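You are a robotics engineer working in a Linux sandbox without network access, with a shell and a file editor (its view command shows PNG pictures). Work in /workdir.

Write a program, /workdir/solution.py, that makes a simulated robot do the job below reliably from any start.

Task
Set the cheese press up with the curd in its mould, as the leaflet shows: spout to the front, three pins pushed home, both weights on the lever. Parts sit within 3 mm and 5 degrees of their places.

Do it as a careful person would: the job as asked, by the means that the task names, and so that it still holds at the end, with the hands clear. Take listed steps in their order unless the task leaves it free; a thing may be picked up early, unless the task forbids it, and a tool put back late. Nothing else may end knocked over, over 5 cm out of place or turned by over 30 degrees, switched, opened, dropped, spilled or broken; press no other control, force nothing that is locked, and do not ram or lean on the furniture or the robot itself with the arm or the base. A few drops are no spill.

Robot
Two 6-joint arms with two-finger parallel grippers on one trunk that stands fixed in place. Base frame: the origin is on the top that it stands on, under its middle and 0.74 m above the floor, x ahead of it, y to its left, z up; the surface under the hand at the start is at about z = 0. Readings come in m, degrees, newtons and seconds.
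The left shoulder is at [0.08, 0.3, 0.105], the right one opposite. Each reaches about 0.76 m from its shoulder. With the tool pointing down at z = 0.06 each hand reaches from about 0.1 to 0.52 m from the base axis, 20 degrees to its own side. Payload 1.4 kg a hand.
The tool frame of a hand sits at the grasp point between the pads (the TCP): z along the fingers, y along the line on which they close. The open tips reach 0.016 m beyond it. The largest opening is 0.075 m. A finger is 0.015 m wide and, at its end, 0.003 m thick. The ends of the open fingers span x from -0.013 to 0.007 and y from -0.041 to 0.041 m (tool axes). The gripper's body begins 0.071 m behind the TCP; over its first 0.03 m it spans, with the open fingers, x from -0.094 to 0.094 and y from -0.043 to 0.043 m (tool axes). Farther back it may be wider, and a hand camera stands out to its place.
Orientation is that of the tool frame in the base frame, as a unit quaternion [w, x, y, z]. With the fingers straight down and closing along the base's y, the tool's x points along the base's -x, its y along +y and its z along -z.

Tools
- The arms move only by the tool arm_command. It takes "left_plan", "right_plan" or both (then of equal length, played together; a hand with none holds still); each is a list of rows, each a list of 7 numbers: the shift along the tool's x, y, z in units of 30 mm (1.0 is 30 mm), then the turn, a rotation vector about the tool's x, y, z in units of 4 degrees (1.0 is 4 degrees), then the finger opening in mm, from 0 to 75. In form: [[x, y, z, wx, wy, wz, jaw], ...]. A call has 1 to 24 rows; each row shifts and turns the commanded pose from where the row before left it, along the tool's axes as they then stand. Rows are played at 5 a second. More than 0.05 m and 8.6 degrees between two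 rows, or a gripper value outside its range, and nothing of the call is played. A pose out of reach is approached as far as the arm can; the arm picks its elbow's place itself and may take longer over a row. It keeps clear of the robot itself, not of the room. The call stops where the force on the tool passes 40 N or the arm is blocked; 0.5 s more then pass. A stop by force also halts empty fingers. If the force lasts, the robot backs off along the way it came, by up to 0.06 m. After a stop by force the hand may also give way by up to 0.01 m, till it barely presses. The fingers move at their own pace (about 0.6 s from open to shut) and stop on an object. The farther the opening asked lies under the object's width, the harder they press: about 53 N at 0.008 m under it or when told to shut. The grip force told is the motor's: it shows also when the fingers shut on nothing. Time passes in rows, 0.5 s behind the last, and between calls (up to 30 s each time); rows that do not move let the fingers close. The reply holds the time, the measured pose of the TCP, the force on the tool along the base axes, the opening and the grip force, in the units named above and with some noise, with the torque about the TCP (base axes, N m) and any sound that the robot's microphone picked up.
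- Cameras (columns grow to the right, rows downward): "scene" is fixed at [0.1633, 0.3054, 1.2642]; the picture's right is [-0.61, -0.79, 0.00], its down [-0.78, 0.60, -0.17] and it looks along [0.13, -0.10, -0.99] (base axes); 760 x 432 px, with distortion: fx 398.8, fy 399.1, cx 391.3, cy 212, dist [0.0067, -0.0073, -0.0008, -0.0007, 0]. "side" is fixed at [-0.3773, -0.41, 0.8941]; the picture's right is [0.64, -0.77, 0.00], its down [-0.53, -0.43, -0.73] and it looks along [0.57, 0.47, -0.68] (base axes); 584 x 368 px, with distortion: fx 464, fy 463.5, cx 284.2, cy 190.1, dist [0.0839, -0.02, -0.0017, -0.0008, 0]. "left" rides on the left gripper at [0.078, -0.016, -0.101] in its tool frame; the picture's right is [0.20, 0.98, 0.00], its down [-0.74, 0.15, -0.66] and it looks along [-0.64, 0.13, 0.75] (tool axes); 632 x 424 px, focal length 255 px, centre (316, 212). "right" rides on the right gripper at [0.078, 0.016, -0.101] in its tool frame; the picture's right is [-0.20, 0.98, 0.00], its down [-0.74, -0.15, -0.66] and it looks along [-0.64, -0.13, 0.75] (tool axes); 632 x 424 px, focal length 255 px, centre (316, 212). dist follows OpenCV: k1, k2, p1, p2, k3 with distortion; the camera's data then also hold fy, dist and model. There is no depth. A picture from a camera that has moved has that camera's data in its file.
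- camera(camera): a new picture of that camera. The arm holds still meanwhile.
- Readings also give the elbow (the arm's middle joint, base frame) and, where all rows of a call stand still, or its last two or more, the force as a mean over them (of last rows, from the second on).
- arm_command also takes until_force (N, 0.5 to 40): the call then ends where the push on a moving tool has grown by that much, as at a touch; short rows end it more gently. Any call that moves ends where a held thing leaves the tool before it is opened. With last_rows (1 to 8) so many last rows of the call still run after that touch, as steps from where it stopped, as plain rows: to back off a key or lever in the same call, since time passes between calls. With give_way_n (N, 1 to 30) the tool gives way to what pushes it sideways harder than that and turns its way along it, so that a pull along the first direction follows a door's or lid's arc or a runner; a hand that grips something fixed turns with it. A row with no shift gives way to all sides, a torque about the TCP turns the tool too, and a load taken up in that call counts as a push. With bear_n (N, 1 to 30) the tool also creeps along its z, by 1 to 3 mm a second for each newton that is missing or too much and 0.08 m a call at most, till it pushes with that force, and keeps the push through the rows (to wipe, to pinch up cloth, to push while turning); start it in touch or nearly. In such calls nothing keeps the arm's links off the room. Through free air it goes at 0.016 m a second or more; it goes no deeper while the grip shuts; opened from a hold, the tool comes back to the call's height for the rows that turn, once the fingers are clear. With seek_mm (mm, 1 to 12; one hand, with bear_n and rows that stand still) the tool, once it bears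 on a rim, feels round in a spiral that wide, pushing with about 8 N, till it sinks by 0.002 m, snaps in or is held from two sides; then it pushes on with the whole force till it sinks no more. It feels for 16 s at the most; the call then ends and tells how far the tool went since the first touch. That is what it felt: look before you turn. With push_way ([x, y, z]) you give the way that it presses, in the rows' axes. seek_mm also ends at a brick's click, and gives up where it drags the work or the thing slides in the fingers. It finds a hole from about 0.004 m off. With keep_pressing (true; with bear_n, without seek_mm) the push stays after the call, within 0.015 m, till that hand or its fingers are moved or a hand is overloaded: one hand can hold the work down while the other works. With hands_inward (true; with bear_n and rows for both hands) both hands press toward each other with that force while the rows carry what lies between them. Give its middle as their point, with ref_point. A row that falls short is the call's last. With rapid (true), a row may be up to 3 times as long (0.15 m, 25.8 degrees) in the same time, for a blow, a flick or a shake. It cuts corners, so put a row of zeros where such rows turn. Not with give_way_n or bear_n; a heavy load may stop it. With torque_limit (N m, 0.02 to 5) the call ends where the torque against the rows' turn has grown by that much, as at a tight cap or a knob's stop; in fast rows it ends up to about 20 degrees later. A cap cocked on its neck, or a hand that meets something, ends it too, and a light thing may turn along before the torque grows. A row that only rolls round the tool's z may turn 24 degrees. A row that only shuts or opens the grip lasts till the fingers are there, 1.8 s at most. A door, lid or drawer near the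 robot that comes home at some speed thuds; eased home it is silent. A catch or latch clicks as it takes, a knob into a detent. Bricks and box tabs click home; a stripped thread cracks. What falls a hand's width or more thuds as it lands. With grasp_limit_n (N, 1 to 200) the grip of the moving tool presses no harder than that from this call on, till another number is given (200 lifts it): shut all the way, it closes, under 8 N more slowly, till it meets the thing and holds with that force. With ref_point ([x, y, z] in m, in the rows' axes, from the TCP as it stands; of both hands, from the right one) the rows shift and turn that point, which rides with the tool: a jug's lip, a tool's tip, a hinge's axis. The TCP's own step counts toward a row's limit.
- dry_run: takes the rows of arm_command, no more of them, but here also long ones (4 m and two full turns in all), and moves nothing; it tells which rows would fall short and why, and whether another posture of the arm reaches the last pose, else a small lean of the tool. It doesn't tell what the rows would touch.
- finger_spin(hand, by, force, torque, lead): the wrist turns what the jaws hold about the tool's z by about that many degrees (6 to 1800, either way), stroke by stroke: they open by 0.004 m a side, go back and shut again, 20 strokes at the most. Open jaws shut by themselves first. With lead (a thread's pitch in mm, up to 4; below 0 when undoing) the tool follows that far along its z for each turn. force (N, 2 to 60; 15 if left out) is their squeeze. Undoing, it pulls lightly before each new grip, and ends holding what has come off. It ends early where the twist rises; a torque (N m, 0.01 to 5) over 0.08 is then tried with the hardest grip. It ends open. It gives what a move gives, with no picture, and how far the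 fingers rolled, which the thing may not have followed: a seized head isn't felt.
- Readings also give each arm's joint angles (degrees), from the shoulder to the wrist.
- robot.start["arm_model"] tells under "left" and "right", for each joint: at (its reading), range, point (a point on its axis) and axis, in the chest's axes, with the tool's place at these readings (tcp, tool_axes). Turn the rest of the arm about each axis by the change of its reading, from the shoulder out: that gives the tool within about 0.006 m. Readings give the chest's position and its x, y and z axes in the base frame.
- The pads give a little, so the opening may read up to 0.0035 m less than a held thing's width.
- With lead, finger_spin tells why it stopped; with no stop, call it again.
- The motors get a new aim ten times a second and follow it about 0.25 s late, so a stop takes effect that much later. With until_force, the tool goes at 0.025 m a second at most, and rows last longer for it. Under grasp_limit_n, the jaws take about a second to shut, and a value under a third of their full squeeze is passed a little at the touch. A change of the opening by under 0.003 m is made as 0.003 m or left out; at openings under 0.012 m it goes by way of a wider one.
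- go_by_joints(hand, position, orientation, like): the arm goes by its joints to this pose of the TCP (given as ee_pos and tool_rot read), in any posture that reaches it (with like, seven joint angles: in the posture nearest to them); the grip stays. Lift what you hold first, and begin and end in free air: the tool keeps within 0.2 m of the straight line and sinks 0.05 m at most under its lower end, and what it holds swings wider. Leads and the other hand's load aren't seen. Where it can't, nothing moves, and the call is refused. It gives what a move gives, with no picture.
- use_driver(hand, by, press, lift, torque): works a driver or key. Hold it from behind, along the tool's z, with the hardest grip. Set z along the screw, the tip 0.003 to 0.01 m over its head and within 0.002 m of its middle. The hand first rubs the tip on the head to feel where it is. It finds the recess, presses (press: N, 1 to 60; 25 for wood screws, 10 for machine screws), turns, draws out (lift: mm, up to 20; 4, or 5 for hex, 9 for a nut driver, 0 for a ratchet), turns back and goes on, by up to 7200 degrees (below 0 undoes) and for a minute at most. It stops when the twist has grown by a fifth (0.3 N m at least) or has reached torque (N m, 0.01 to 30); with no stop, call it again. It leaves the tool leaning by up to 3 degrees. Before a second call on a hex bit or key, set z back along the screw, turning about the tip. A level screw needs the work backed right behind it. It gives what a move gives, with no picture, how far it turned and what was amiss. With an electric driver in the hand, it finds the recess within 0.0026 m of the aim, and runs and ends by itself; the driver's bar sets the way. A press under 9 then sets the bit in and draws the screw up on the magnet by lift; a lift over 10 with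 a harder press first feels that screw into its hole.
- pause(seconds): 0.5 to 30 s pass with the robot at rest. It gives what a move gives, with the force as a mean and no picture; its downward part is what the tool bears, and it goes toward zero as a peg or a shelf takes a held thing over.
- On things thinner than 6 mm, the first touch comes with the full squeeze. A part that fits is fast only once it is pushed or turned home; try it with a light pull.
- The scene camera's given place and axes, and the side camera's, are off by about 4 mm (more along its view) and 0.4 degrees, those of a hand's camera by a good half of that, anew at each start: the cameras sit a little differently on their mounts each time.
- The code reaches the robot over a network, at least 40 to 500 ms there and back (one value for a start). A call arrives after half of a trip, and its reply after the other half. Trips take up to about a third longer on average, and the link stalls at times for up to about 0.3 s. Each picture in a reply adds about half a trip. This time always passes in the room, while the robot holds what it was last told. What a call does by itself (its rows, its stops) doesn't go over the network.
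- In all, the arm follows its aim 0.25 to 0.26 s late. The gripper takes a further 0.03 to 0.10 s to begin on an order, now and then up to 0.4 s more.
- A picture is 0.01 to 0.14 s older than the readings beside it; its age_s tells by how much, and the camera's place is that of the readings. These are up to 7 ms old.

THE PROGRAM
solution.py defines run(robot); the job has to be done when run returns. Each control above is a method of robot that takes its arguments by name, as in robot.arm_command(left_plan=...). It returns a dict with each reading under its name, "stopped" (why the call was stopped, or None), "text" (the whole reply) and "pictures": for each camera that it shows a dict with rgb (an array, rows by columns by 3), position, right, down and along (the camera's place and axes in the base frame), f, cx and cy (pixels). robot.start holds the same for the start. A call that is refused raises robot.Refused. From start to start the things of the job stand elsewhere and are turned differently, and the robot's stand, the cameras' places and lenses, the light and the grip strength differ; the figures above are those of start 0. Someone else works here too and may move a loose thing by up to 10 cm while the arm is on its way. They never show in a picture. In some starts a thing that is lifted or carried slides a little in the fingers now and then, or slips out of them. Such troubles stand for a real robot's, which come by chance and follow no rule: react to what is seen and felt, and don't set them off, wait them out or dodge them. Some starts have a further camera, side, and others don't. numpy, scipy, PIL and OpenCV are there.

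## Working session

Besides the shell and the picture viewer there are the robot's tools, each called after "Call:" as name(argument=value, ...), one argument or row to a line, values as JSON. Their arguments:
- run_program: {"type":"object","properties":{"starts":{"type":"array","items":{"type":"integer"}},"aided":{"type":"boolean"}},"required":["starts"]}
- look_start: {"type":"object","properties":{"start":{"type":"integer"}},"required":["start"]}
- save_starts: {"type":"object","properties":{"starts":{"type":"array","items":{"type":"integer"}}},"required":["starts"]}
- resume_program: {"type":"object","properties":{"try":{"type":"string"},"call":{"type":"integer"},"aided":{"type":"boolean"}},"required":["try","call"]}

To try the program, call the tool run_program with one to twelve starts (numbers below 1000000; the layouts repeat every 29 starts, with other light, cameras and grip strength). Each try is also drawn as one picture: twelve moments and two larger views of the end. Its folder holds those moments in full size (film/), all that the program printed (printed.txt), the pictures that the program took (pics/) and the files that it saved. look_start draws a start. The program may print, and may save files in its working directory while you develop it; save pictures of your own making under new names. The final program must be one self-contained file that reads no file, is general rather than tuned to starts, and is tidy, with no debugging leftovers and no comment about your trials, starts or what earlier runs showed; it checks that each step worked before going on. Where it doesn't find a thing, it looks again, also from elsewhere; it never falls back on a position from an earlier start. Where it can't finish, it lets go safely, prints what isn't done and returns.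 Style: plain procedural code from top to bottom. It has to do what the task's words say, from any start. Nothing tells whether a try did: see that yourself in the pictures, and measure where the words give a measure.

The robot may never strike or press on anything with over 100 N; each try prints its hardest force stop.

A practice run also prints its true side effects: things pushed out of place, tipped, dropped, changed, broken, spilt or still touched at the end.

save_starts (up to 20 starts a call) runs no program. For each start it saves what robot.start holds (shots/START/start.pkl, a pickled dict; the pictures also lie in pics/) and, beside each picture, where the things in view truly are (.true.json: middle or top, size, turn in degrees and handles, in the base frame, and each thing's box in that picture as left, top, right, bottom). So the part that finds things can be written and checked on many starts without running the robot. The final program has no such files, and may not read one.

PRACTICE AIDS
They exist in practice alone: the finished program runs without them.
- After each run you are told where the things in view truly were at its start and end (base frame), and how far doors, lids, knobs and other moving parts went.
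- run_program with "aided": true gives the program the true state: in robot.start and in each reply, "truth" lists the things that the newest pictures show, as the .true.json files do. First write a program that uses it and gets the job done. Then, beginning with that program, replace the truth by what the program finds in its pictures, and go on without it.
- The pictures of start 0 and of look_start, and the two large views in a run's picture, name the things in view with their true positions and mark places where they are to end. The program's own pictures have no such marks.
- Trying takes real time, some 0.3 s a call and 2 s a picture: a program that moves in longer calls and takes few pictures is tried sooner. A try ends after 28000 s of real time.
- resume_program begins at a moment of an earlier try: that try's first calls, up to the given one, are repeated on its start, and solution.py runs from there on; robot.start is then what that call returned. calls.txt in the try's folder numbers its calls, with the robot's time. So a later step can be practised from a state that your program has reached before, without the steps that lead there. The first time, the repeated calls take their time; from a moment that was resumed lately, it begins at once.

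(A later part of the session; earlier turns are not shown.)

```bash
cd /workdir; cat s/a_geom.py s/c_parts.py s/e_arm.py s/f_plan.py
```

```text
"""Sets up the cheese press: tray, mould, curd, follower, beam, two pins, plunger, lever, third pin, two weights.

Things are found by fitting their outlines to the pictures. The arms' readings are calibrated against the press,
which stands fixed, and every part is measured again in the hand before it goes into its place.
Lengths are in metres and poses are 4 x 4 matrices, unless a name or a note says otherwise.
"""
import cv2
import numpy as np
from scipy.spatial import ConvexHull
from scipy.spatial.transform import Rotation

# ---------------------------------------------------------------- poses

MM = 0.001
UP = np.array([0.0, 0.0, 1.0])


def unit(v):
    v = np.asarray(v, float)
    return v / np.maximum(np.linalg.norm(v, axis=-1, keepdims=True), 1e-12)


def pose(p=(0, 0, 0), R=None):
    p = np.asarray(p, float)
    T = np.zeros(p.shape[:-1] + (4, 4)) + np.eye(4)
    T[..., :3, 3] = p
    if R is not None:
        T[..., :3, :3] = R
    return T


def at(x, y, z):
    """A shift given in millimetres."""
    return pose(np.array([x, y, z]) * MM)


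def hinge(axis, degrees, p=(0, 0, 0)):
    a = np.radians(degrees)
    i, j = (axis + 1) % 3, (axis + 2) % 3
    T = np.zeros(np.shape(a) + (4, 4)) + pose(p)
    T[..., i, i] = T[..., j, j] = np.cos(a)
    T[..., j, i] = np.sin(a)
    T[..., i, j] = -np.sin(a)
    return T


def rx(degrees):
    return hinge(0, degrees)


def ry(degrees):
    return hinge(1, degrees)


def rz(degrees):
    return hinge(2, degrees)


def inv(T):
    return np.linalg.inv(T)


def place(T, X):
    """Points X carried by the pose, or by each of the poses, T."""
    X = np.asarray(X, float)
    return X @ np.swapaxes(T[..., :3, :3], -1, -2) + (T[..., None, :3, 3] if X.ndim > 1 else T[..., :3, 3])


def rotvec(T):
    return Rotation.from_matrix(T[..., :3, :3]).as_rotvec()


def nudged(T, twist, about=None):
    """T shifted by twist[:3] and turned by twist[3:] about a point, by default its own origin."""
    about = T[:3, 3] if about is None else about
    Q = Rotation.from_rotvec(twist[3:]).as_matrix()
    return pose(about + twist[:3] + Q @ (T[:3, 3] - about), Q @ T[:3, :3])


def offset(A, B):
    """The twist that takes B to A."""
    return np.r_[A[:3, 3] - B[:3, 3], rotvec(A @ inv(B))]


def apart(A, B):
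    """Distance and angle (degrees) between two poses."""
    d = offset(A, B)
    return np.linalg.norm(d[:3]), np.degrees(np.linalg.norm(d[3:]))


def loose(mm, degrees):
    """One-sigma twists of a pose that is uncertain in all ways."""
    return np.diag(np.r_[np.broadcast_to(mm, 3) * MM, np.radians(np.broadcast_to(degrees, 3))])


# ---------------------------------------------------------------- the things of the job (sizes in millimetres)

POST_Y, BASE_TOP, SHOULDER, LOW_HOLE, HIGH_HOLE = 100.2, 22.0, 140.0, 152.3, 205.6
PIVOT_Y, PIVOT_Z, PEG_Y, PEG_SEAT = 114.0, 13.1, -121.1, 14.3
DOWN = pose(R=np.diag([-1.0, 1.0, -1.0]))
SPOUT = shifted(join(drum(6.8, 54, 82, METAL, OUTLINE, 1), rim(5.8, 82, 1, -1, BLACK)), at(0, 0, 10) @ ry(-90))


def press_shape():
    S = [box(-67, 67, -139.6, 139.6, 0, BASE_TOP, WOOD, radius=2), cross_hole(12.5, POST_Y, HIGH_HOLE, 4.1)]
    for s in (1, -1):
        S += [box(-22.6, 22.6, s * POST_Y - 17.7, s * POST_Y + 17.7, 17, SHOULDER, WOOD, radius=1.5), cross_hole(12.5, s * POST_Y, LOW_HOLE, 4.1),
              hull(slab(7.6 * s, 12.5 * s, 88.4, 112, 138) + slab(7.6 * s, 12.5 * s, 88.4, 112, 222.3) + slab(7.6 * s, 10.7 * s, 90.2, 110.2, 225), WOOD)]
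        for u in (1, -1):
            S += [shifted(drum(3.9, 20, 30.5, WOOD), at(42.9 * u, 42.9 * s, 0)), shifted(rim(3.5, 22.8, 1, 1, ANY), at(54.1 * u, 127.3 * s, 0))]
    return join(*S, hull(slab(-12.5, 12.5, -112, -88.4, 138) + slab(-12.5, 12.5, -112, -88.4, 170.5) + slab(-10.7, 10.7, -110.2, -90.2, 173.2), WOOD),
                shape(solids=[solid(slab(-12.5, 12.5, 87, 113.4, 138) + slab(-12.5, 12.5, 87, 113.4, 191))]),
                block(-12.5, 12.5, -112, -88.4, 138, 173.2), block(-12.5, 12.5, 88.4, 112, 138, 225))


def tray_shape():
    inside = [rim(r, z, 1, out, METAL, NOOK) for r, z, out in ((52.9, 4.5, -1), (34, 4.5, -1), (34, 8.6, -1), (36.1, 8.6, 1))]
    return join(tube(52.9, 56, 3.9, 18, METAL), *inside, SPOUT, dict(drum(56, 0, 3.9, METAL), edges=np.zeros((0, 15))), block(-56, 56, -56, 56, 0, 18, 56))


def beam_shape():
    S = [box(-23, 23, -130, 130, 0, 24, WOOD, CREASE)]
    for z, up in ((24, 1), (0, -1)):
        S.append(rim(8.25, z, up, -1, WOOD))
        sides = join(line((13.6, -12.7, z), (13.6, 12.7, z), up * UP, (-1, 0, 0), WOOD), line((-13.6, 12.7, z), (13.6, 12.7, z), up * UP, (0, -1, 0), WOOD))
        S += [shifted(sides, at(0, y, 0) @ rz(turn)) for y in (POST_Y, -POST_Y) for turn in (0, 180)]
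    return join(*S, cross_hole(23, POST_Y, 12, 4.1), cross_hole(23, -POST_Y, 12, 4.1))


def lever_shape():
    body = hull([(x, y, z) for x in (-7, 7) for y, z in ((136, 0), (136, 27.5), (93.7, 27.5), (-136, 10.5), (-136, 0))], WOOD, CREASE)
    body['edges'] = body['edges'][np.sum(body['edges'][:, 6:9] * body['edges'][:, 9:12], 1) < 0.9]
    peg = join(drum(3.55, 13, 54.6, ANY, OUTLINE, 1.5), drum(12, 11.1, PEG_SEAT, ANY))
    return join(body, cross_hole(7, PIVOT_Y, PIVOT_Z, 4.15), shifted(peg, at(0, PEG_Y, 0)), *[block(-7, 7, y, y + 68, 0, z) for y, z in ((68, 27.5), (0, 25), (-68, 20), (-136, 15))])


def leaflet_shape():
    sheet = hull([(x, y, z) for y in (-212, 212) for x, z in ((-94, 0), (-92, 0), (57, 262), (59, 262))], PALE)
    return join(sheet, shifted(block(0, 40, -212, 212, 0, 303), at(-94, 0, 0) @ ry(30)), block(0, 97, -212, 212, 0, 160))


def pinches(spots, z, width, leans, frame=np.eye(4), floor=3.0, cost=0.0, best_lean=20):
    """Grips at these spots along the frame's x: closing along its y, leaning about that, with the tips above the floor.
    Each is the tool's pose, the width between the pads and a cost."""
    out = []
    for x in spots:
        for lean in leans:
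            c, s = np.cos(np.radians(lean)), np.sin(np.radians(lean))
            height = max(z, floor + 5 * c + max(7 * s, -6 * s))
            out.append((frame @ at(x, 0, height) @ ry(-lean) @ DOWN @ at(0, 0, -11), width, cost + (x / 130) ** 2 + ((lean - best_lean) / 110) ** 2))
    return out


def flat_pinches(spots, thickness):
    """Grips on a long part's top and bottom faces, with the tool level. They can be taken only in the air."""
    return [grip for y in spots for side in (90, -90) for roll in (90, -90)
            for grip in pinches([0], -2, thickness, range(-45, 46, 15), at(0, y, thickness / 2) @ rz(side) @ rx(roll), -99, (y / 200) ** 2, 0)]


def filling(form):
    """Balls (x, y, z, radius) that fill a shape's blocks."""
    balls = []
    for B, half, corner in form['blocks']:
        r = min(half.min(), 12 * MM)
        steps = [np.linspace(r - h, h - r, int(np.ceil((h - r) / max(r, 7 * MM) * 1.1)) + 1) for h in half]
        P = np.stack(np.meshgrid(*steps), -1).reshape(-1, 3)
        if corner:
            P[:, :2] *= np.minimum(1, (corner - r) / np.maximum(np.linalg.norm(P[:, :2], axis=1), 1e-9))[:, None]
        balls.append(np.c_[place(B, P), np.full(len(P), 1.15 * r)])
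    return np.vstack(balls)


def kind(form, turns=(0,), grips=(), squeeze=200, rest=np.eye(4)):
    """A sort of thing: its shape, the turns that leave it the same, its grips and how hard it may be squeezed (N)."""
    poses, widths, costs = (np.array([grip[k] for grip in grips], float) for k in range(3))
    return {'shape': form, 'balls': filling(form), 'turns': rz(np.array(turns, float)), 'rest': rest,
            'grips': poses, 'widths': widths, 'costs': costs, 'squeeze': squeeze}


def catalogue():
    round_, leans = range(0, 360, 15), range(-40, 51, 5)
    by_rim = [grip for a in range(0, 360, 15) if abs(a - 90) > 35 for turn in (0, 180)
              for grip in pinches([0], 0, 3, range(-10, 41, 10), rz(a) @ at(0, 54.4, 0) @ rz(turn) @ at(-4, 0, 0), 6.5)]
    by_head = [grip for turn in (0, 180) for grip in pinches([0], 0, 16, range(-30, 36, 5), at(-27, 0, 0) @ rz(turn), -5.5, best_lean=0)]
    beam_grips = pinches(range(-90, 91, 15), 10, 46, leans, rz(90), 4) + flat_pinches((-50, -25, 25, 50), 24)
    lever_grips = [grip for turn in (90, -90) for grip in pinches(range(-75, 76, 15), 11, 14, leans, rz(turn), 3)] + flat_pinches((50, 62), 25)
    pin = join(box(-39, -11.5, -7.9, 7.9, -7.8, 7.8, RED, CREASE, 1), shifted(drum(3.95, -13, 39, WOOD, OUTLINE, 2.5), ry(90)))
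    return {
        'press': kind(press_shape()),
        'tray': kind(tray_shape(), grips=by_rim),
        'mould': kind(tube(29.5, 33, 0, 78, PALE, OUTLINE, 1.1), round_, pinches([0], 52, 66, range(-10, 46, 5)), 20),
        'curd': kind(drum(28.2, 0, 58, CREAM, OUTLINE, 4.2), round_, pinches([0], 45, 58, range(0, 41, 5)), 5.2, at(0, 0, 5)),
        'follower': kind(join(drum(29.1, 0, 9.8, GREEN, CREASE, 0.6), drum(13.9, 9, 34, GREEN, OUTLINE, 1.5)), round_, pinches([0], 24, 28, range(-10, 46, 5))),
        'beam': kind(beam_shape(), (0, 180), beam_grips),
        'pin': kind(pin, grips=by_head, rest=at(0, 0, 8)),
        'plunger': kind(join(drum(20, 58.4, 74, WOOD, OUTLINE, 1.6), drum(7.9, 0, 62, WOOD, OUTLINE, 3)), round_, pinches([0], 63, 40, range(-10, 56, 5), floor=56)),
        'lever': kind(lever_shape(), grips=lever_grips),
        'weight': kind(join(drum(26, 0, 17, BLACK, OUTLINE, 0.9), rim(4.8, 17, 1, -1, BLACK)), round_, pinches([0], 0, 52, range(-10, 51, 5), floor=2.5)),
        'leaflet': kind(leaflet_shape()),
        'plunger stand': kind(box(-28, 28, -28, 28, 0, 26, DARK), (0, 90, 180, 270)),
        'curd stand': kind(drum(40, 0, 6, PALE, OUTLINE), round_),
    }


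def leaflet_step(name, sort, seat, entries, way=UP, onto=None, stop=0.0, lead=3.0):
    """A part goes to its seat on the press, or on the part of an earlier step. It comes from the given way, meets
    openings at the entries and is let go at the stop (both in mm before the seat). The arm is soft, so it presses
    the harder the farther its aim runs ahead of the part: the lead (mm) is the most that this may be."""
    return {'name': name, 'kind': sort, 'seat': seat, 'entries': entries, 'way': np.array(way, float), 'onto': onto, 'stop': stop, 'lead': lead}


KINDS = catalogue()
FRONT, RIGHT = (-1, 0, 0), (0, -1, 0)
LEAFLET = [
    leaflet_step('tray', 'tray', at(0, 0, BASE_TOP), (9,)),
    leaflet_step('mould', 'mould', at(0, 0, 4), (4.6,), onto='tray'),
    leaflet_step('curd', 'curd', at(0, 0, 0), (78, 62), onto='mould', stop=45),
    leaflet_step('follower', 'follower', at(0, 0, 58), (20,), onto='mould', stop=2),
    leaflet_step('beam', 'beam', at(0, 0, SHOULDER), (85, 33)),
    leaflet_step('left pin', 'pin', at(-11.5, POST_Y, LOW_HOLE), (50.5,), FRONT, lead=9),
    leaflet_step('right pin', 'pin', at(-11.5, -POST_Y, LOW_HOLE), (50.5,), FRONT, lead=9),
    leaflet_step('plunger', 'plunger', at(0, 0, -22), (46,), onto='beam', stop=1.5),
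    leaflet_step('lever', 'lever', at(0, POST_Y - PIVOT_Y, HIGH_HOLE - PIVOT_Z), (34,), RIGHT, lead=5),
    leaflet_step('lever pin', 'pin', at(-1, POST_Y, HIGH_HOLE), (50.5,), FRONT, lead=9),
    leaflet_step('first weight', 'weight', at(0, PEG_Y, PEG_SEAT), (41,), onto='lever', stop=1.5),
    leaflet_step('second weight', 'weight', at(0, PEG_Y, PEG_SEAT + 17), (24,), onto='lever', stop=1.5),
]


# ---------------------------------------------------------------- the arms' kinematics and their errors
# An arm's calibration: six joint offsets (degrees), the shift (mm) and tilt (degrees) of its stand,
# four joints' sag under gravity (degrees per N m), and the shift and turn of its camera on the gripper.
# What is left over at the latest sight of the press is the arm's shift, which holds until it travels on.

SIDE = {'left': 1, 'right': -1}
LOWEST = np.array([-148.0, -88, 2, -88, 2, -118])
HIGHEST = np.array([173.0, 118, 175, 88, 178, 118])
CAL_MEAN = np.r_[np.zeros(10), -0.8, 0.07, 0.08, 0.25, 0.3, np.zeros(6)]
CAL_SIGMA = np.r_[1, 1, 1.5, 3.5, 1.5, 3, 15, 12, 5, 0.5, 0.5, 0.05, 0.1, 0.15, 0.3, 0.6, 0.6, 0.6, 0.25, 0.25, 0.25]
MASSES = ((1, 1.5, (0, 0, 0.13, 1)), (2, 1.0, (0.12, 0, 0.05, 1)), (3, 0.45, (0.03, 0, -0.05, 1)), (4, 0.4, (0, 0, -0.02, 1)), (5, 0.8, (0, 0, -0.08, 1)))


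def link_frames(hand, q):
    """The frames of the six links and of the tool, as the readings tell them."""
    s = SIDE[hand]
    F = [hinge(2, -s * q[..., 0], (0.06, 0.3 * s, 0.105))]
    for T in (hinge(1, q[..., 1], (0.02, 0, 0)), hinge(1, q[..., 2] - 90, (0, 0, 0.264)), hinge(1, q[..., 3] - 90, (0.245, 0, 0.06)),
              hinge(0, s * (q[..., 4] - 90), (0, 0, -0.074)), hinge(2, s * q[..., 5]), pose((-0.044, 0, -0.1662)) @ DOWN):
        F.append(F[-1] @ T)
    return F


def solve_joints(hand, T):
    s, x, z = SIDE[hand], T[..., :3, 0], T[..., :3, 2]
    wrist = T[..., :3, 3] - 0.044 * x - 0.1662 * z - (0.06, 0.3 * s, 0.105)
    bearing = np.arctan2(wrist[..., 1], wrist[..., 0])
    c, n = np.cos(bearing), np.sin(bearing)
    pitch = np.arctan2(z[..., 0] * c + z[..., 1] * n, -z[..., 2])
    r = np.hypot(wrist[..., 0], wrist[..., 1]) - 0.02 - 0.074 * np.sin(pitch)
    h = wrist[..., 2] + 0.074 * np.cos(pitch)
    upper, fore = 0.264, np.hypot(0.245, 0.06)
    k = (r * r + h * h - upper ** 2 - fore ** 2) / (2 * upper * fore)
    bend = np.arccos(np.where(np.abs(k) < 0.995, k, np.nan))
    shoulder = np.arctan2(r, h) - np.arctan2(fore * np.sin(bend), upper + fore * k)
    elbow = bend + np.arctan2(0.06, 0.245)
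    back = -np.stack([c * np.cos(pitch), n * np.cos(pitch), np.sin(pitch)], -1)
    roll = np.arctan2(np.sum(np.cross(back, x) * z, -1), np.sum(back * x, -1))
    swing = np.arcsin(np.clip(z[..., 1] * c - z[..., 0] * n, -1, 1))
    return np.degrees(np.stack([-s * bearing, shoulder, elbow, np.pi - pitch - shoulder - elbow, np.pi / 2 + s * swing, -s * roll], -1))


def joint_room(q):
    """Degrees left to the nearest joint limit, the elbow's full stretch and the wrist's gimbal lock included."""
    room = np.minimum(q - LOWEST, HIGHEST - q)
    room[..., 2] = np.minimum(room[..., 2], (q[..., 2] - 28) / 2)
    room[..., 4] -= 20
    return np.nan_to_num(room.min(-1), nan=-99.0)


def joint_errors(hand, q, cal):
    F, out = link_frames(hand, q), np.zeros(q.shape) + cal[:6]
    for j in range(1, 5):
        axis = F[j][..., :3, 1] if j < 4 else SIDE[hand] * F[j][..., :3, 0]
        moment = sum(9.81 * mass * ((F[k] @ np.array(middle))[..., :3] - F[j][..., :3, 3]) for k, mass, middle in MASSES if k >= j)
        out[..., j] += cal[10 + j] * (moment[..., 0] * axis[..., 1] - moment[..., 1] * axis[..., 0])
    return out


def stand(arm, cal):
    return arm['shift'] @ at(*cal[6:9]) @ rx(cal[9]) @ ry(cal[10])


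def true_frames(arm, q, cal=None):
    cal = arm['cal'] if cal is None else cal
    B = stand(arm, cal)
    return [B @ F for F in link_frames(arm['hand'], q + joint_errors(arm['hand'], q, cal))]


def joints_for(arm, T):
    """The joint readings at which the tool truly stands at T."""
    q = solve_joints(arm['hand'], inv(stand(arm, arm['cal'])) @ T)
    return q - joint_errors(arm['hand'], q - arm['cal'][:6], arm['cal'])


def mount(arm, cal=None):
    cal = arm['cal'] if cal is None else cal
    return nudged(arm['mount'], np.r_[cal[15:18] * MM, np.radians(cal[18:21])], np.zeros(3))


def tool(arm):
    return true_frames(arm, arm['q'])[6]


def twists(A, B, about):
    D = A @ inv(B)
    return np.concatenate([(D[..., :3, :3] @ about[..., None])[..., 0] + D[..., :3, 3] - about, rotvec(D)], -1)


def camera_slopes(arm, q, about):
    """The hand camera's poses, and how they move with each figure of the calibration."""
    now = true_frames(arm, q)[6] @ mount(arm)
    tried = arm['cal'] + 0.01 * np.eye(len(CAL_MEAN))
    return now, np.stack([twists(true_frames(arm, q, cal)[6] @ mount(arm, cal), now, about) / 0.01 for cal in tried], -1)


def recalibrate(arm):
    """Fits the calibration to the arm's sights of the press."""
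    q, seen, about, info = (np.array(column) for column in zip(*arm['sights']))
    alike = (np.abs(q[:, None] - q).max(2) < 6).sum(1)
    weight = inv(inv(info + 1e-3 * np.eye(6)) + loose(0.7, 0.15) ** 2)
    arm['shift'] = np.eye(4)
    for turn in range(3):
        now, J = camera_slopes(arm, q, about)
        miss = twists(seen, now, about)
        trust = 1 / (1 + turn * np.einsum('ni,nij,nj->n', miss, weight, miss) / 60) / alike
        JW = np.einsum('nik,nij,n->nkj', J, weight, trust)
        H = np.einsum('nkj,njl->kl', JW, J) + np.diag(CAL_SIGMA ** -2.0)
        arm['cal'] = arm['cal'] + np.linalg.solve(H, np.einsum('nkj,nj->k', JW, miss) + (CAL_MEAN - arm['cal']) / CAL_SIGMA ** 2)
    arm['spread'] = inv(H)


# ---------------------------------------------------------------- keeping clear of things

FINGER_BALLS = MM * np.array([(x, r + splay, z, r) for z, r, splay, far, n in (
    (14.5, 1.5, 0, -6, 3), (8, 2, 0, -11, 3), (1, 2.4, 0, -16, 3), (-7, 2.9, 0, -22, 4), (-16, 3.7, 0, -30, 4), (-26, 5.8, 0, -40, 4),
    (-38, 8, 1, -52, 4), (-50, 10, 2, -66, 4), (-62, 11, 2, -90, 5)) for x in np.linspace(7 - r, far + r, n)])
PLATE_BALLS = MM * np.array([(x, y, -81, 11) for x in np.linspace(-84, -4, 5) for y in (-33, -11, 11, 33) if abs(y) > 20 or x in (-84, -4)])
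LINK_BALLS = ((1, (0, 0, 0.12), (0, 0, 0.264), 3, 0.05), (2, (0.04, 0, 0.05), (0.245, 0, 0.06), 6, 0.037), (3, (0.065, 0, -0.07), (0.065, 0, -0.07), 1, 0.04),
              (6, (-0.044, 0, -0.11), (-0.044, 0, -0.2), 4, 0.034))
LINK_BOXES = ((0, (-65, 65, -60, 60, -105, 55)), (1, (-45, 45, -50, 50, 0, 305)), (2, (0, 280, -38, 38, 10, 100)), (3, (-30, 105, -38, 38, -110, 30)),
              (6, (0, 104, -34, 34, -130, -94)))
FINGERS, LINKS, FAR = 2 * len(FINGER_BALLS), sum(n for *_, n, _ in LINK_BALLS), 0.04


def arm_balls(arm, q, jaw, load=None):
    """Centres and radii of balls that cover the arm, fingers first, for each set of joint readings."""
    F, s = true_frames(arm, q), SIDE[arm['hand']]
    gap = np.zeros(q.shape[:-1] + (1, 3))
    gap[..., 0, 1] = jaw * MM / 2
    finger = FINGER_BALLS[:, :3] + gap
    camera = MM * np.array([(86, -16 * s, -110, 19)] + [(x, -0.2 * x * s, -112, 8) for x in (0, 16, 32, 48, 62)])
    rigid = np.vstack([PLATE_BALLS, camera] + ([] if load is None else [load]))
    P = [place(F[6], finger), place(F[6], finger * (1, -1, 1)), place(F[6], rigid[:, :3])]
    P += [place(F[k], np.linspace(a, b, n)) for k, a, b, n, _ in LINK_BALLS]
    return np.concatenate(P, -2), np.concatenate([FINGER_BALLS[:, 3]] * 2 + [rigid[:, 3]] + [[r] * n for *_, n, r in LINK_BALLS])


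def distances(P, r, blocks):
    """How far each ball is from the nearest block, up to FAR."""
    flat = P.reshape(-1, 3)
    radii = np.broadcast_to(r, P.shape[:-1]).ravel()
    reach = radii + FAR
    out = np.full(len(flat), FAR)
    for B, half, corner in blocks:
        extent = np.abs(B[:3, :3]) @ half
        near = np.flatnonzero(np.abs(flat[:, 1] - B[1, 3]) < extent[1] + reach)
        near = near[(np.abs(flat[near] - B[:3, 3]) < extent + reach[near, None]).all(1)]
        Q = np.abs((flat[near] - B[:3, 3]) @ B[:3, :3]) - half + (corner, corner, 0)
        side = np.hypot(np.maximum(Q[:, 0], 0), np.maximum(Q[:, 1], 0)) + np.minimum(Q[:, :2].max(1), 0) - corner
        d = np.hypot(np.maximum(side, 0), np.maximum(Q[:, 2], 0)) + np.minimum(np.maximum(side, Q[:, 2]), 0)
        out[near] = np.minimum(out[near], d - radii[near])
    return out.reshape(P.shape[:-1])


def ball_gaps(arm, q, jaw, blocks, load=None):
    """How far each ball of the arm is from the blocks, the table and its own shoulder. The fingertips are given some grace."""
    P, r = arm_balls(arm, q, jaw, load)
    y = 300 * SIDE[arm['hand']]
    d = np.minimum(distances(P, r, blocks), P[..., 2] - r)
    d[..., :-LINKS] = np.minimum(d[..., :-LINKS], distances(P[..., :-LINKS, :], r[:-LINKS], block(0, 120, y - 60, y + 60, 0, 165, 60)['blocks']))
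    return d + np.maximum(9 * MM - 1.4 * r, 0) * (np.arange(len(r)) < FINGERS)


def clearance(arm, q, jaw, blocks, load=None):
    return ball_gaps(arm, q, jaw, blocks, load).min(-1)


def obstacles(job, without=()):
    blocks = list(job['fixtures'])
    for thing in job['things']:
        if thing['T'] is not None and thing['state'] != 'held' and not any(thing is other for other in without):
            blocks += [(thing['T'] @ B, half, r) for B, half, r in KINDS[thing['kind']]['shape']['blocks']]
    return blocks


def ease(arm, T, jaw, blocks):
    """How easily the arm takes paths of tool poses: 1 is ample, below 0 is not at all."""
    q = joints_for(arm, T)
    reach = np.minimum(joint_room(q).min(-1) / 10, 1)
    room, able = np.zeros(reach.shape), reach > 0
    if able.any():
        room[able] = np.minimum((clearance(arm, q[able], np.broadcast_to(jaw, able.shape)[able][:, None], blocks).min(-1) - 3 * MM) / (12 * MM), 1)
    twist = np.nan_to_num(((q[..., 0, 4] - 90) / 250) ** 2 + (q[..., 0, 5] / 400) ** 2)
    return np.where(able & (room > 0), 0.6 * np.minimum(reach, room) + 0.2 * (reach + room) * (1 - twist), -1)


def other(job, arm):
    return job['arms']['right' if arm['hand'] == 'left' else 'left']


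def arm_blocks(arm):
    """Blocks that cover an arm and what it holds."""
    P, r = arm_balls(arm, arm['q'], arm['gap'])
    n = len(FINGER_BALLS)
    spots = [(P[i], r[i] + 15 * MM) for i in np.r_[1, 14, 22, 26, 30, 33, n + np.array([1, 14, 22, 26, 30, 33]), len(r) - 20, len(r) - 17, len(r) - 14:len(r)]]
    blocks = [(pose(p), np.full(3, radius), radius) for p, radius in spots]
    if arm['holds']:
        blocks += [(tool(arm) @ arm['grip'] @ B, half, corner) for B, half, corner in KINDS[arm['holds']['kind']]['shape']['blocks']]
    return blocks


def carried(arm):
    """Balls of the held thing in the tool frame."""
    if not arm['holds']:
        return None
    balls = KINDS[arm['holds']['kind']]['balls']
    return np.c_[place(arm['grip'], balls[:, :3]), balls[:, 3]]


def gentle(arm):
    """Whether the arm holds something soft, and so only lightly."""
    return bool(arm['holds']) and KINDS[arm['holds']['kind']]['squeeze'] < 10


def surroundings(job, arm):
    """The arm's opening, what it has to keep clear of, and its load."""
    return arm['gap'] if arm['holds'] else max(arm['gap'], arm['jaw']), obstacles(job) + arm_blocks(other(job, arm)), carried(arm)


def way_check(job, arm, ends, margin):
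    """A function that tells what share of a straight move of the joints is free. Only what is tight at an end may be tight near it."""
    around = surroundings(job, arm)
    at_ends = ball_gaps(arm, ends, *around)
    axis, least = (arm['grip'][:3, 2], np.cos(np.radians(18))) if gentle(arm) else (-UP, np.cos(np.radians(65)))
    least = min(least, (true_frames(arm, ends)[6][:, 2, :3] @ axis).min() - 0.05)

    def free(a, b):
        q = np.linspace(a, b, int(np.abs((b - a) * (1, 1, 1, 0.6, 0.6, 0.6)).max() / 1.5) + 2)
        away = np.abs((q[:, None] - ends) * (1, 1, 1, 0.6, 0.6, 0.3)).max(2)[..., None]
        needed = np.minimum((np.minimum(at_ends, 0.6 * margin) - 2 * MM + 0.04 * margin * away).min(1), margin)
        good = (ball_gaps(arm, q, *around) >= needed).all(1) & (true_frames(arm, q)[6][:, 2, :3] @ axis >= least)
        return 1.0 if good.all() else max(np.argmin(good) - 2, 0) / len(q)
    return free


def waypoints(arm, ends, rng):
    """Random joint readings between the ends, first near the straight way and then ever farther from it."""
    A, B = true_frames(arm, ends)[6]
    for i in range(250):
        s, spread = np.clip(rng.uniform(-0.3, 1.3), 0, 1), rng.uniform(0.1, 1) * min(0.4 + i / 30, 1)
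        q = joints_for(arm, nudged(nudged(A, s * offset(B, A)), spread * (rng.normal(size=6) * (0.09, 0.09, 0.04, 0.1, 0.1, 0.5) + (0, 0, 0.04, 0, 0, 0))))
        if i % 3 == 2 or joint_room(q[None])[0] < 2:
            q = ends[0] + s * (ends[1] - ends[0]) + 45 * spread * (rng.normal(size=6) * 0.7 - (0, 0.5, 0.2, 0, 0, 0))
        yield np.clip(q, LOWEST + (2, 2, 32, 2, 22, 2), HIGHEST - 2)


def search_way(arm, ends, free, rng):
    """Grows a tree of free moves from either end until the two meet, then cuts the corners."""
    trees = [[[ends[0]]], [[ends[1]]]]
    for i, aim in enumerate(waypoints(arm, ends, rng)):
        grown = []
        for tree in trees[::1 if i % 2 else -1]:
            branch = min(tree, key=lambda b: np.abs(b[-1] - aim).sum())
            share = free(branch[-1], aim)
            if share > 0:
                aim = branch[-1] + share * (aim - branch[-1])
                tree.append(branch + [aim])
                grown.append(share)
        if len(grown) == 2 and grown[1] == 1:
            break
    else:
        return None
    path = trees[0][-1] + trees[1][-1][-2::-1]
    for _ in range(25):
        i, j = np.sort(rng.integers(0, len(path) - 1, 2))
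        a, b = (path[k] + rng.uniform() * (path[k + 1] - path[k]) for k in (i, j))
        if i < j and free(a, b) == 1:
            path = path[:i + 1] + [a, b] + path[j + 1:]


def route(job, arm, goal, margin):
    """Joint readings that lead to the goal with this margin, or None. A load takes the shortest and lowest of several ways."""
    ends, rng = np.array([arm['q'], goal]), np.random.default_rng(1)
    free = way_check(job, arm, ends, margin)
    if free(*ends) == 1:
        return ends
    paths = [search_way(arm, ends, free, rng)]
    if paths[0] is None or not arm['holds']:
        return paths[0]
    paths += [search_way(arm, ends, free, rng) for _ in range(4)]
    tools = [(link_frames(arm['hand'], path)[6][:, :3, 3], path) for path in paths if path is not None]
    return min(tools, key=lambda t: np.linalg.norm(np.diff(t[0], axis=0), axis=1).sum() + 2 * t[0][:, 2].max())[1]
```

```bash
cd /workdir; cat s/g_move.py s/h_find.py
```

```text
# ---------------------------------------------------------------- moving

class Setback(Exception):
    """A step did not go as meant; the message says how."""


def read_pose(reply, hand):
    w, x, y, z = reply[hand + '_tool_rot']
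    return pose(reply[hand + '_ee_pos'], Rotation.from_quat([x, y, z, w]).as_matrix())


def note(job, reply):
    for hand, arm in job['arms'].items():
        arm['q'] = solve_joints(hand, read_pose(reply, hand))
        arm['gap'] = reply[hand + '_finger_gap'] / MM
        arm['force'] = np.array(reply[hand + '_contact_force'])
    job['sound'] = reply.get('sound')
    if 'click' in reply.get('text', '') or 'thud' in reply.get('text', ''): log('SOUND', reply['text'][-150:])
    return reply


def new_arm(start, hand):
    view, T = make_view(start['pictures'][hand]), read_pose(start, hand)
    given = inv(T) @ view['T']
    return {'hand': hand, 'lens': view, 'given mount': given, 'mount': given, 'cal': CAL_MEAN.copy(), 'spread': np.diag(CAL_SIGMA ** 2),
            'shift': np.eye(4), 'sights': [], 'aim': solve_joints(hand, T), 'jaw': 75.0, 'holds': None, 'grip': None}


def play(job, arm, aims, **options):
    """Moves the motors' aim through these joint angles, one to a row."""
    hand = arm['hand']
    for i in range(0, len(aims), 24):
        T = link_frames(hand, np.vstack([arm['aim'], aims[i:i + 24]]))[6]
        steps = inv(T[:-1]) @ T[1:]
        rows = np.c_[steps[:, :3, 3] / 0.03, np.degrees(rotvec(steps)) / 4, np.full(len(steps), arm['jaw'])]
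        reply = note(job, job['robot'].arm_command(**{hand + '_plan': rows.tolist()}, **options))
        arm['aim'] = arm['q'] if reply['stopped'] else aims[i:i + 24][-1]
        if reply['stopped']:
            break
    return reply


def paced(hand, path, step):
    """Rows along a path of joint angles, each moving the tool by about one step at most, gently at both ends."""
    q = np.vstack([np.linspace(a, b, 20, endpoint=False) for a, b in zip(path, path[1:])] + [path[-1]])
    T = link_frames(hand, q)[6]
    steps = inv(T[:-1]) @ T[1:]
    effort = np.maximum(np.linalg.norm(steps[:, :3, 3], axis=1), np.linalg.norm(rotvec(steps), axis=1) * 0.3)
    s = np.r_[0, np.cumsum(effort + 1e-9)]
    pace = np.r_[0.4, np.ones(int(s[-1] / step)), 0.5, 0.2]
    marks = np.cumsum(pace) / pace.sum() * s[-1]
    return np.stack([np.interp(marks, s, q[:, j]) for j in range(6)], -1)


def travel(job, arm, goal):
    """Goes to these joint readings by a free way. Tight stretches are taken slowly and in pieces, each from the readings."""
    for margin in (28 * MM, 20 * MM, 13 * MM):
        path = route(job, arm, goal, margin)
        if path is not None:
            break
    else:
        raise Setback('no free way for the %s arm' % arm['hand'])
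    rows = paced(arm['hand'], path, 0.012)
    tight = clearance(arm, rows, *surroundings(job, arm)) < 21 * MM
    log('travel', arm['hand'], margin * 1e3, len(path), len(rows), tight.sum())
    while len(rows):
        n = 4 if tight[:3].any() else np.argmax(np.r_[tight, True, True][1:]) + 1
        n = len(rows) if len(rows) < n + 3 else n
        arm['aim'] = arm['q']
        reply = play(job, arm, paced(arm['hand'], np.vstack([arm['q'], rows[:n]]), 0.014 if tight[:3].any() or gentle(arm) else 0.03))
        if reply['stopped']:
            raise Setback('the %s arm was stopped: %s' % (arm['hand'], reply['stopped']))
        if np.abs(arm['q'] - rows[n - 1]).max() > 8:
            raise Setback('the %s arm has not kept to its way' % arm['hand'])
        rows, tight = rows[n:], tight[n:]
    arm['shift'] = np.eye(4)


def line_to(arm, T):
    now = tool(arm)
    q = joints_for(arm, np.array([nudged(now, offset(T, now) * s) for s in np.linspace(0, 1, 7)]))
    if joint_room(q).min() < -1.5:
        raise Setback('out of the %s arm\'s reach' % arm['hand'])
    return q


def glide(job, arm, T, step=0.015, **options):
    """Moves the tool straight to T."""
    q = line_to(arm, T)
    return play(job, arm, paced(arm['hand'], q + arm['aim'] - q[0], step), **options)


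def set_jaw(job, arm, mm, **options):
    arm['jaw'] = float(np.clip(mm, 0, 75))
    return play(job, arm, np.array([arm['aim']] * 2), **options)


# ---------------------------------------------------------------- looking with the hand cameras

def arm_solids(arm, whole=True):
    """What an arm hides from a camera: its fingers and gripper and, for any camera but its own, all the rest."""
    F = true_frames(arm, arm['q'])
    parts = [(6, finger_shape(arm['gap']))] + whole * [(k, box(*size, ANY)) for k, size in LINK_BOXES]
    return [planes @ inv(F[k]) for k, form in parts for planes in form['solids']]


def placed(job, arm, view):
    view.update(T=tool(arm) @ mount(arm), arms=arm_solids(arm, False) + arm_solids(other(job, arm)))
    return view


def hand_view(job, arm):
    view = make_view(job['robot'].camera(camera=arm['hand'])['pictures'][arm['hand']])
    arm['q'] = solve_joints(arm['hand'], view['T'] @ inv(arm['given mount']))
    return placed(job, arm, view)


def seat_camera(arm, view):
    """Corrects the camera's place on the gripper by where the fingers show."""
    view = dict(view, T=arm['given mount'], arms=[])
    fit = align([view], finger_shape(arm['gap']), [], view['T'][:3, 3], loose(2.2, 0.22), (16, 7, 4, 3))
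    if fit['share'] > 0.8:
        arm['mount'] = inv(fit['move']) @ arm['given mount']
    return fit['share'] > 0.8


def pose_of(job, thing):
    return next((tool(arm) @ arm['grip'] for arm in job['arms'].values() if arm['holds'] is thing), thing['T'])


def shape_of(job, thing):
    form = KINDS[thing['kind']]['shape']
    for arm in job['arms'].values():
        if arm['holds'] is thing and thing['kind'] == 'curd':
            form = squashed(form, arm['grip'][1, :3], min(arm['gap'] / arm['width'], 1))
    return shifted(form, pose_of(job, thing))


def solids(job, without):
    return [planes for thing in job['things'] if thing is not without and thing['T'] is not None for planes in shape_of(job, thing)['solids']]


def sight(job, arm, view, least=0.6, lasting=True):
    """Calibrates the arm by how the press shows in its picture; while the arm pushes, only for the moment."""
    about, press = tool(arm)[:3, 3], job['press']
    _, J = camera_slopes(arm, arm['q'], about)
    basis = np.linalg.cholesky(J @ arm['spread'] @ J.T + loose(0.8, 0.2) ** 2)
    doubt = 255 * (np.linalg.norm(basis[3:]) + np.linalg.norm(basis[:3]) / 0.2)
    reaches = (50, 20, 8, 4, 3) if doubt > 10 else (16, 7, 4, 3) if doubt > 4.5 else (7, 4, 3)
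    fit = align([view], shape_of(job, press), solids(job, press), about, basis, reaches)
    if fit['share'] < 0.75:
        wider = align([view], shape_of(job, press), solids(job, press), about, 2.5 * basis, (reaches[0] + 12,) + reaches)
        fit, basis = (wider, 2.5 * basis) if wider['share'] > fit['share'] + 0.08 else (fit, basis)
    log('sight', arm['hand'], fit['share'], fit['count'], doubt, offset(fit['move'] @ pose(about), pose(about)) * SHOW)
    if fit['share'] < least or fit['count'] < 40:
        return False
    seen = inv(fit['move']) @ view['T']
    if lasting:
        arm['sights'].append((arm['q'], seen, about, inv(basis).T @ (fit['info'] - np.eye(6)) @ inv(basis) / 3))
        recalibrate(arm)
    arm['shift'] = seen @ inv(tool(arm) @ mount(arm)) @ arm['shift']
    placed(job, arm, view)
    return True


def viewpoints(job, arm, spots, nearest, farthest, avoid=()):
    """Joint readings, well above the table, from which the hand's camera has most of these spots in view."""
    bearing, slant, roll, pan, tilt, distance = np.random.default_rng(0).uniform((0, 95, -70, -18, -32, nearest), (360, 165, 70, 18, -8, farthest), (30000, 6)).T
    camera = pose(spots.mean(0)) @ rz(bearing) @ rx(slant) @ pose(np.outer(distance, -UP)) @ rz(roll) @ ry(pan) @ rx(tilt)
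    q = joints_for(arm, camera @ inv(mount(arm)))
    Y = np.einsum('nmi,nij->nmj', spots - camera[:, None, :3, 3], camera[:, :3, :3])
    shown = (np.abs(Y[..., 0]) < 1.15 * Y[..., 2]) & (Y[..., 1] > -0.8 * Y[..., 2]) & (Y[..., 1] < 0.2 * Y[..., 2])
    q = q[(joint_room(q) > 5) & (shown.mean(1) > 0.6)][:400]
    above = block(-2000, 2000, -2000, 2000, 0, 70)['blocks']
    return q[clearance(arm, q, 75, obstacles(job) + arm_blocks(other(job, arm)) + above + list(avoid)) > 35 * MM]


def doubt_in(view, form, blockers, about):
    """How unsure a shape's pose near a point would be after a look from this view, from 0 to 6."""
    e = visible_edges(view, view['T'], form, blockers + view['arms'])
    J = np.c_[e['slope'], np.cross(e['X'] - about, e['slope'])] @ loose(1.5, 1.2)
    return np.trace(inv(J.T @ J / 3 + np.eye(6)))


def view_from(job, arm, subjects, spot, avoid=()):
    """Takes the hand to where its camera shows best how these things stand at a spot. Tells whether it got there."""
    q, rated = viewpoints(job, arm, spot[None], 0.12, 0.36, avoid)[:120], []
    forms = [(shape_of(job, subject), solids(job, subject)) for subject in subjects]
    for joints in q:
        view = placed(job, dict(arm, q=joints), dict(arm['lens']))
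        rated.append(sum(doubt_in(view, form, blockers, spot) for form, blockers in forms) + np.abs(joints - arm['q']).max() / 600)
    for best in np.argsort(rated)[:3]:
        if route(job, arm, q[best], 20 * MM) is not None:
            log('view from', arm['hand'], len(q), rated[best])
            travel(job, arm, q[best])
            return True
    return False


def calibrate(job, arm):
    """Sights the press from several sides, each time from where the arm is least sure of itself."""
    press = job['press']['T']
    spots = place(press, MM * np.array([(x, y, 20) for x in (-67, 67) for y in (-120, 0, 120)] + [(0, y, z) for y in (POST_Y, -POST_Y) for z in (80, 150)]))
    q, sights = viewpoints(job, arm, spots, 0.17, 0.33), 0
    for _ in range(min(len(q), 12)):
        J = camera_slopes(arm, q, np.tile(place(press, (0, 0, 0.1)), (len(q), 1)))[1] / np.diag(loose(0.7, 0.15))[:, None]
        gain = np.linalg.slogdet(np.eye(6) + J @ arm['spread'] @ np.swapaxes(J, 1, 2))[1]
        best = np.argmax(gain * (sights > 0) - np.abs(q - arm['q']).max(1) / 150)
        travel(job, arm, q[best])
        q = np.delete(q, best, 0)
        view = hand_view(job, arm)
        if arm['mount'] is arm['given mount'] and seat_camera(arm, view):
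            placed(job, arm, view)
        sights += sight(job, arm, view, 0.75)
        if sights == 7:
            break
    if sights < 3:
        raise Setback('the %s hand does not make out the press' % arm['hand'])


def home_in(job, arm, T, within=0.5 * MM, tries=5):
    """Glides to T and corrects what the joints' friction leaves."""
    for _ in range(tries):
        reply = glide(job, arm, T)
        distance, angle = apart(tool(arm), T)
        if reply['stopped'] or (distance < within and angle < within * 600):
            break
    return reply


def sight_part(job, arm, view, part):
    """Corrects the arm for the moment by how a seated part shows in its picture."""
    about = tool(arm)[:3, 3]
    fit = align([view], shape_of(job, part), solids(job, part), about, loose(1.5, 0.15), (5, 3))
    if fit['share'] > 0.5:
        arm['shift'] = inv(fit['move']) @ arm['shift']
        placed(job, arm, view)


def measure(job, thing, views, basis, reaches, about=None, T=None):
    """Fits a thing's pose to the views, from where it was last seen or from T; gives the fit and that pose."""
    now = pose_of(job, thing)
    T = now if T is None else T
    fit = align(views, shifted(shape_of(job, thing), T @ inv(now)), solids(job, thing), T[:3, 3] if about is None else about, basis, reaches)
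    return fit, turn_to_spout(job, thing, views, fit['move'] @ T) if thing['kind'] == 'tray' else fit['move'] @ T


def turn_to_spout(job, tray, views, T):
    """The tray is round but for its spout. This turns its pose until that fits too, all the way round if need be."""
    found = []
    for P in T @ rz(np.arange(0, 360, 10.0)):
        blockers = solids(job, tray) + shifted(KINDS['tray']['shape'], P)['solids']
        fit = align(views, shifted(SPOUT, P), blockers, P[:3, 3], np.radians(4) * np.r_[0, 0, 0, P[:3, 2]][:, None], (16, 7, 4))
        found.append((fit['share'] * min(fit['count'] / 16, 1), fit['move'] @ P))
        if found[0][0] > 0.6:
            break
    score, P = max(found, key=lambda f: f[0])
    log('spout', found[0][0], score, apart(P, T)[1])
    return P if score > max(0.55, 1.3 * found[0][0]) else found[0][1] if found[0][0] > 0.3 else T


# ---------------------------------------------------------------- finding things

def colour_maps(view):
    """For each material, how much each pixel looks like it rather than like the table."""
    if 'maps' not in view:
        lab = view['lab']
        red, yellow = lab[..., 1] / (lab[..., 0] + 16), lab[..., 2] / (lab[..., 0] + 16)
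        black = likeness(lab, np.array(BLACK))
        table = soft((-0.24 - yellow) / 0.1) * (1 - black)
        maps = np.array([likeness(lab, np.array(stuff)) * (1 - table) for stuff in range(TABLE)] + [table])
        maps[BLACK] = black * soft((0.1 - red) / 0.06)
        maps[DARK] = np.maximum(soft((45 - lab[..., 0]) / 10) * soft((red - 0.06) / 0.06), 0.7 * black)
        maps[CREAM] *= soft((yellow + 0.01) / 0.07) * soft((0.05 - np.abs(red + 0.03)) / 0.04)
        maps[METAL] = maps[PALE] * soft((0.1 - yellow) / 0.07)
        maps[PALE] *= soft((0.03 - yellow) / 0.07)
        view['maps'] = maps
    return view['maps']


def colour_at(view, stuff, X):
    u, v = np.moveaxis(np.rint(pixels(view, place(inv(view['T']), X))).astype(int), -1, 0)
    inside = (u >= 0) & (u < view['size'][0]) & (v >= 0) & (v < view['size'][1])
    return colour_maps(view)[stuff, v * inside, u * inside] * inside


def outline_merits(view, E, T, blur=1.0):
    """For a shape's edge points at the poses T: which are outline, how far the picture shows the material inside
    and the table outside of them, and points that lie behind the outside."""
    eye = view['T'][:3, 3]
    own_eye = place(inv(T), eye)[..., None, :]
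    X, out, outline, _ = contour(E, own_eye)
    gap = out * np.maximum(1.4 * np.linalg.norm(X - own_eye, axis=-1, keepdims=True) / view['f'][0], 1.5 * MM)
    inner, outer, stuff = place(T, X - gap), place(T, X + (1 + blur) * gap), E[:, 14].astype(int)
    around = colour_at(view, TABLE, place(T, X + out * 18 * MM))
    beside = np.maximum(colour_at(view, TABLE, outer), (0.3 + 0.6 * around) * (1 - colour_at(view, stuff, outer)))
    return outline, colour_at(view, stuff, inner) * beside, eye + 1.4 * (outer - eye)


def outline_score(view, form, T, blockers):
    """How well the picture shows a shape at T, from 0 to 1, and which of its edge points stand out against the table."""
    counted, merit, behind = outline_merits(view, form['edges'], T)
    counted &= ~hidden(view['T'][:3, 3], behind, shifted(form, T)['solids'])
    shown = counted & ~hidden(view['T'][:3, 3], behind, blockers)
    return merit[shown].sum() / max(shown.sum(), 0.45 * counted.sum(), 1), counted


def overlap(sort, T, rival):
    blocks = [(rival['T'] @ B, half, corner) for B, half, corner in KINDS[rival['kind']]['shape']['blocks']]
    return np.mean(distances(place(T, KINDS[sort]['balls'][:, :3]), 0.0, blocks) < -1 * MM) > 0.15


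def hiding(job, thing, view):
    """What may hide a thing on the table: the arms and the other things, those on the press with some margin."""
    high = [planes - (0, 0, 0, 12 * MM) for part in job['parts'].values() if part is not thing for planes in shape_of(job, part)['solids']]
    return view['arms'] + solids(job, thing) + high


def lying(job, thing, view, T):
    """Fits a thing that lies on the table near T to the picture; gives its score and pose."""
    form, blockers = KINDS[thing['kind']]['shape'], solids(job, thing)
    fit = align([view], shifted(form, T), blockers, T[:3, 3], loose((6, 6, 0.5), (0.05, 0.05, 4)), (7, 4, 3))
    T = fit['move'] @ T
    if any(rival is not thing and rival['T'] is not None and rival['state'] != 'held' and overlap(thing['kind'], T, rival) for rival in job['things']):
        return 0.0, T
    if any(sort == thing['kind'] and apart(T, ghost)[0] < 0.02 for sort, ghost in job['ghosts']):
        return 0.0, T
    return outline_score(view, form, T, hiding(job, thing, view))[0] * (0.4 + 0.6 * fit['share']), T


def drawn_poses(job, thing, view, rng):
    """Random poses of a thing that put some part of it on a pixel of its colour."""
    K, eye, fixed = KINDS[thing['kind']], view['T'][:3, 3], thing['state'] == 'fixed'
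    inner = rng.choice(place(K['rest'], K['balls'][:, :3]), 400000)
    X = np.c_[rng.uniform((0.02, -0.85), (0.75, 0.85), (len(inner), 2)), inner[:, 2]]
    keep = np.flatnonzero(colour_at(view, np.bincount(K['shape']['edges'][:, 14].astype(int)).argmax(), X) > 0.4)[:30000]
    keep = keep[~hidden(eye, X[keep], hiding(job, thing, view))]
    keep = rng.choice(keep, 4000 if len(K['turns']) > 4 else 14000) if len(keep) else keep
    return pose(X[keep] * (1, 1, 0)) @ rz(rng.uniform(-1, 1, len(keep)) * (25 if fixed else 180)) @ pose(-inner[keep] * (1, 1, 0)) @ K['rest']


def search(job, thing, view):
    """Where on the table the picture shows a thing, or None. The best of many drawn poses are bred for some rounds."""
    form, rng = KINDS[thing['kind']]['shape'], np.random.default_rng(0)
    T = drawn_poses(job, thing, view, rng)
    if not len(T):
        return None
    often = sum(outline_score(view, form, drawn, [])[1] * 1.0 for drawn in T[:12]) ** 2
    E = rng.choice(form['edges'], 80, p=often / often.sum())
    for blur in (3, 2.2, 1.6, 1.2, 0.9, 0.7):
        rated = [outline_merits(view, E, T[i:i + 2000], blur) for i in range(0, len(T), 2000)]
        T = T[np.argsort(np.concatenate([-np.sum(outline * merit, 1) / (outline.sum(1) + 3) for outline, merit, _ in rated]))]
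        best = T[np.sort(np.unique(T[:, :2, 3] // 0.03 @ (1, 100), return_index=True)[1])[:24]]
        T = np.repeat(best, 50, 0)
        centre, n = pose(T[:, :3, 3]), len(T)
        turn = rng.normal(size=n) * blur * rng.choice((0.7, 2, 8), n)
        T = np.vstack([best, pose(rng.normal(size=(n, 3)) * (3, 3, 0) * blur * MM * rng.choice((0.5, 1, 3), (n, 1))) @ centre @ rz(turn) @ inv(centre) @ T])
    score, T = max((lying(job, thing, view, T) for T in best[:7]), key=lambda found: found[0])
    score, T = best_turn(job, thing, view, score, T)
    log('search', thing['kind'], score, T[:3, 3] * 1e3)
    return T if score > {'press': 0.3, 'leaflet': 0.2, 'weight': 0.62}.get(thing['kind'], 0.5) else None


def best_turn(job, thing, view, score, T):
    """The tray and the lever look much the same when they are turned round; this tries those turns."""
    turns = {'tray': np.arange(0, 360, 4.0), 'lever': np.array([0.0, 180])}.get(thing['kind'])
    if turns is None:
        return score, T
    tried = T @ rz(turns)
    if thing['kind'] == 'tray':
        outline, merit, _ = outline_merits(view, SPOUT['edges'], tried)
        return lying(job, thing, view, tried[np.argmax(np.sum(outline * merit, 1))])
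    return max((lying(job, thing, view, T) for T in tried), key=lambda found: found[0])


def fixed_view(job, picture):
    return dict(make_view(picture), arms=[planes for arm in job['arms'].values() for planes in arm_solids(arm)])


def missing(job):
    return [thing for thing in job['things'] if thing['T'] is None and thing['state'] != 'held']


def survey(job):
    """Checks with the fixed cameras that the loose things are where they were, and looks for those that are not."""
    for name in job['cameras']:
        view = fixed_view(job, job['robot'].camera(camera=name)['pictures'][name])
        for thing in job['things'] * (name == 'scene'):
            if thing['T'] is not None and thing['state'] == 'loose' and thing['T'][2, 3] < 0.015:
                balls = place(thing['T'], KINDS[thing['kind']]['balls'][:, :3])
                if not hidden(view['T'][:3, 3], balls, view['arms'] + solids(job, thing)).any() and lying(job, thing, view, thing['T'])[0] < 0.3:
                    log('gone', thing['kind'])
                    thing['T'] = None
        for thing in missing(job):
            thing['T'] = search(job, thing, view)
        if all(thing['kind'].endswith('stand') for thing in missing(job)):
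            break


def look_around(job, thing):
    """Looks for a thing with the hands' cameras, over one stretch of the table after another."""
    for x, y in ((0.15, 0), (0.45, 0), (0.2, 0.25), (0.2, -0.25), (0.5, 0.3), (0.5, -0.3), (0.25, 0.5), (0.25, -0.5)):
        spot = np.array([x, y + job['press']['T'][1, 3], 0])
        arm = job['arms']['left' if spot[1] > 0 else 'right']
        q = viewpoints(job, arm, spot[None], 0.3, 0.42)
        if len(q) and not arm['holds']:
            travel(job, arm, q[np.argmin((true_frames(arm, q)[6] @ mount(arm))[:, 2, 2])])
            thing['T'] = search(job, thing, hand_view(job, arm))
            park(job, arm)
            if thing['T'] is not None:
                return
    raise Setback('the %s is nowhere to be seen' % thing['kind'])


def relocate(job, thing, view):
    """Measures a thing that is about to be taken, and its neighbours, from near by."""
    basis = loose((7, 7, 2), (0.3, 0.3, 4)) if thing['T'][2, 3] < 0.015 else loose(2, 2)
    tried = [thing['T'] @ rz(turn) for turn in (0, 180)[:1 + (thing['kind'] == 'lever')]]
    fit, T = max((measure(job, thing, [view], basis, (24, 10, 4, 3), T=T) for T in tried), key=lambda found: found[0]['share'])
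    log('found', fit['share'], fit['count'], offset(T, thing['T']) * SHOW, verr(thing, T))
    snap(job, view, [(thing, T)])
    if fit['share'] < 0.6 or fit['count'] < 25:
        job['ghosts'].append((thing['kind'], thing['T']))
        thing['T'] = None
        raise Setback('the %s is not where it was seen' % thing['kind'])
    thing['T'] = T
    for near in job['things']:
        if near is not thing and near['state'] == 'loose' and near['T'] is not None and apart(near['T'], T)[0] < 0.2:
            fit, P = measure(job, near, [view], loose((5, 5, 1), (0.2, 0.2, 3)), (16, 7, 4, 3))
            if fit['share'] > 0.7 and fit['count'] > 40:
                near['T'] = P
```

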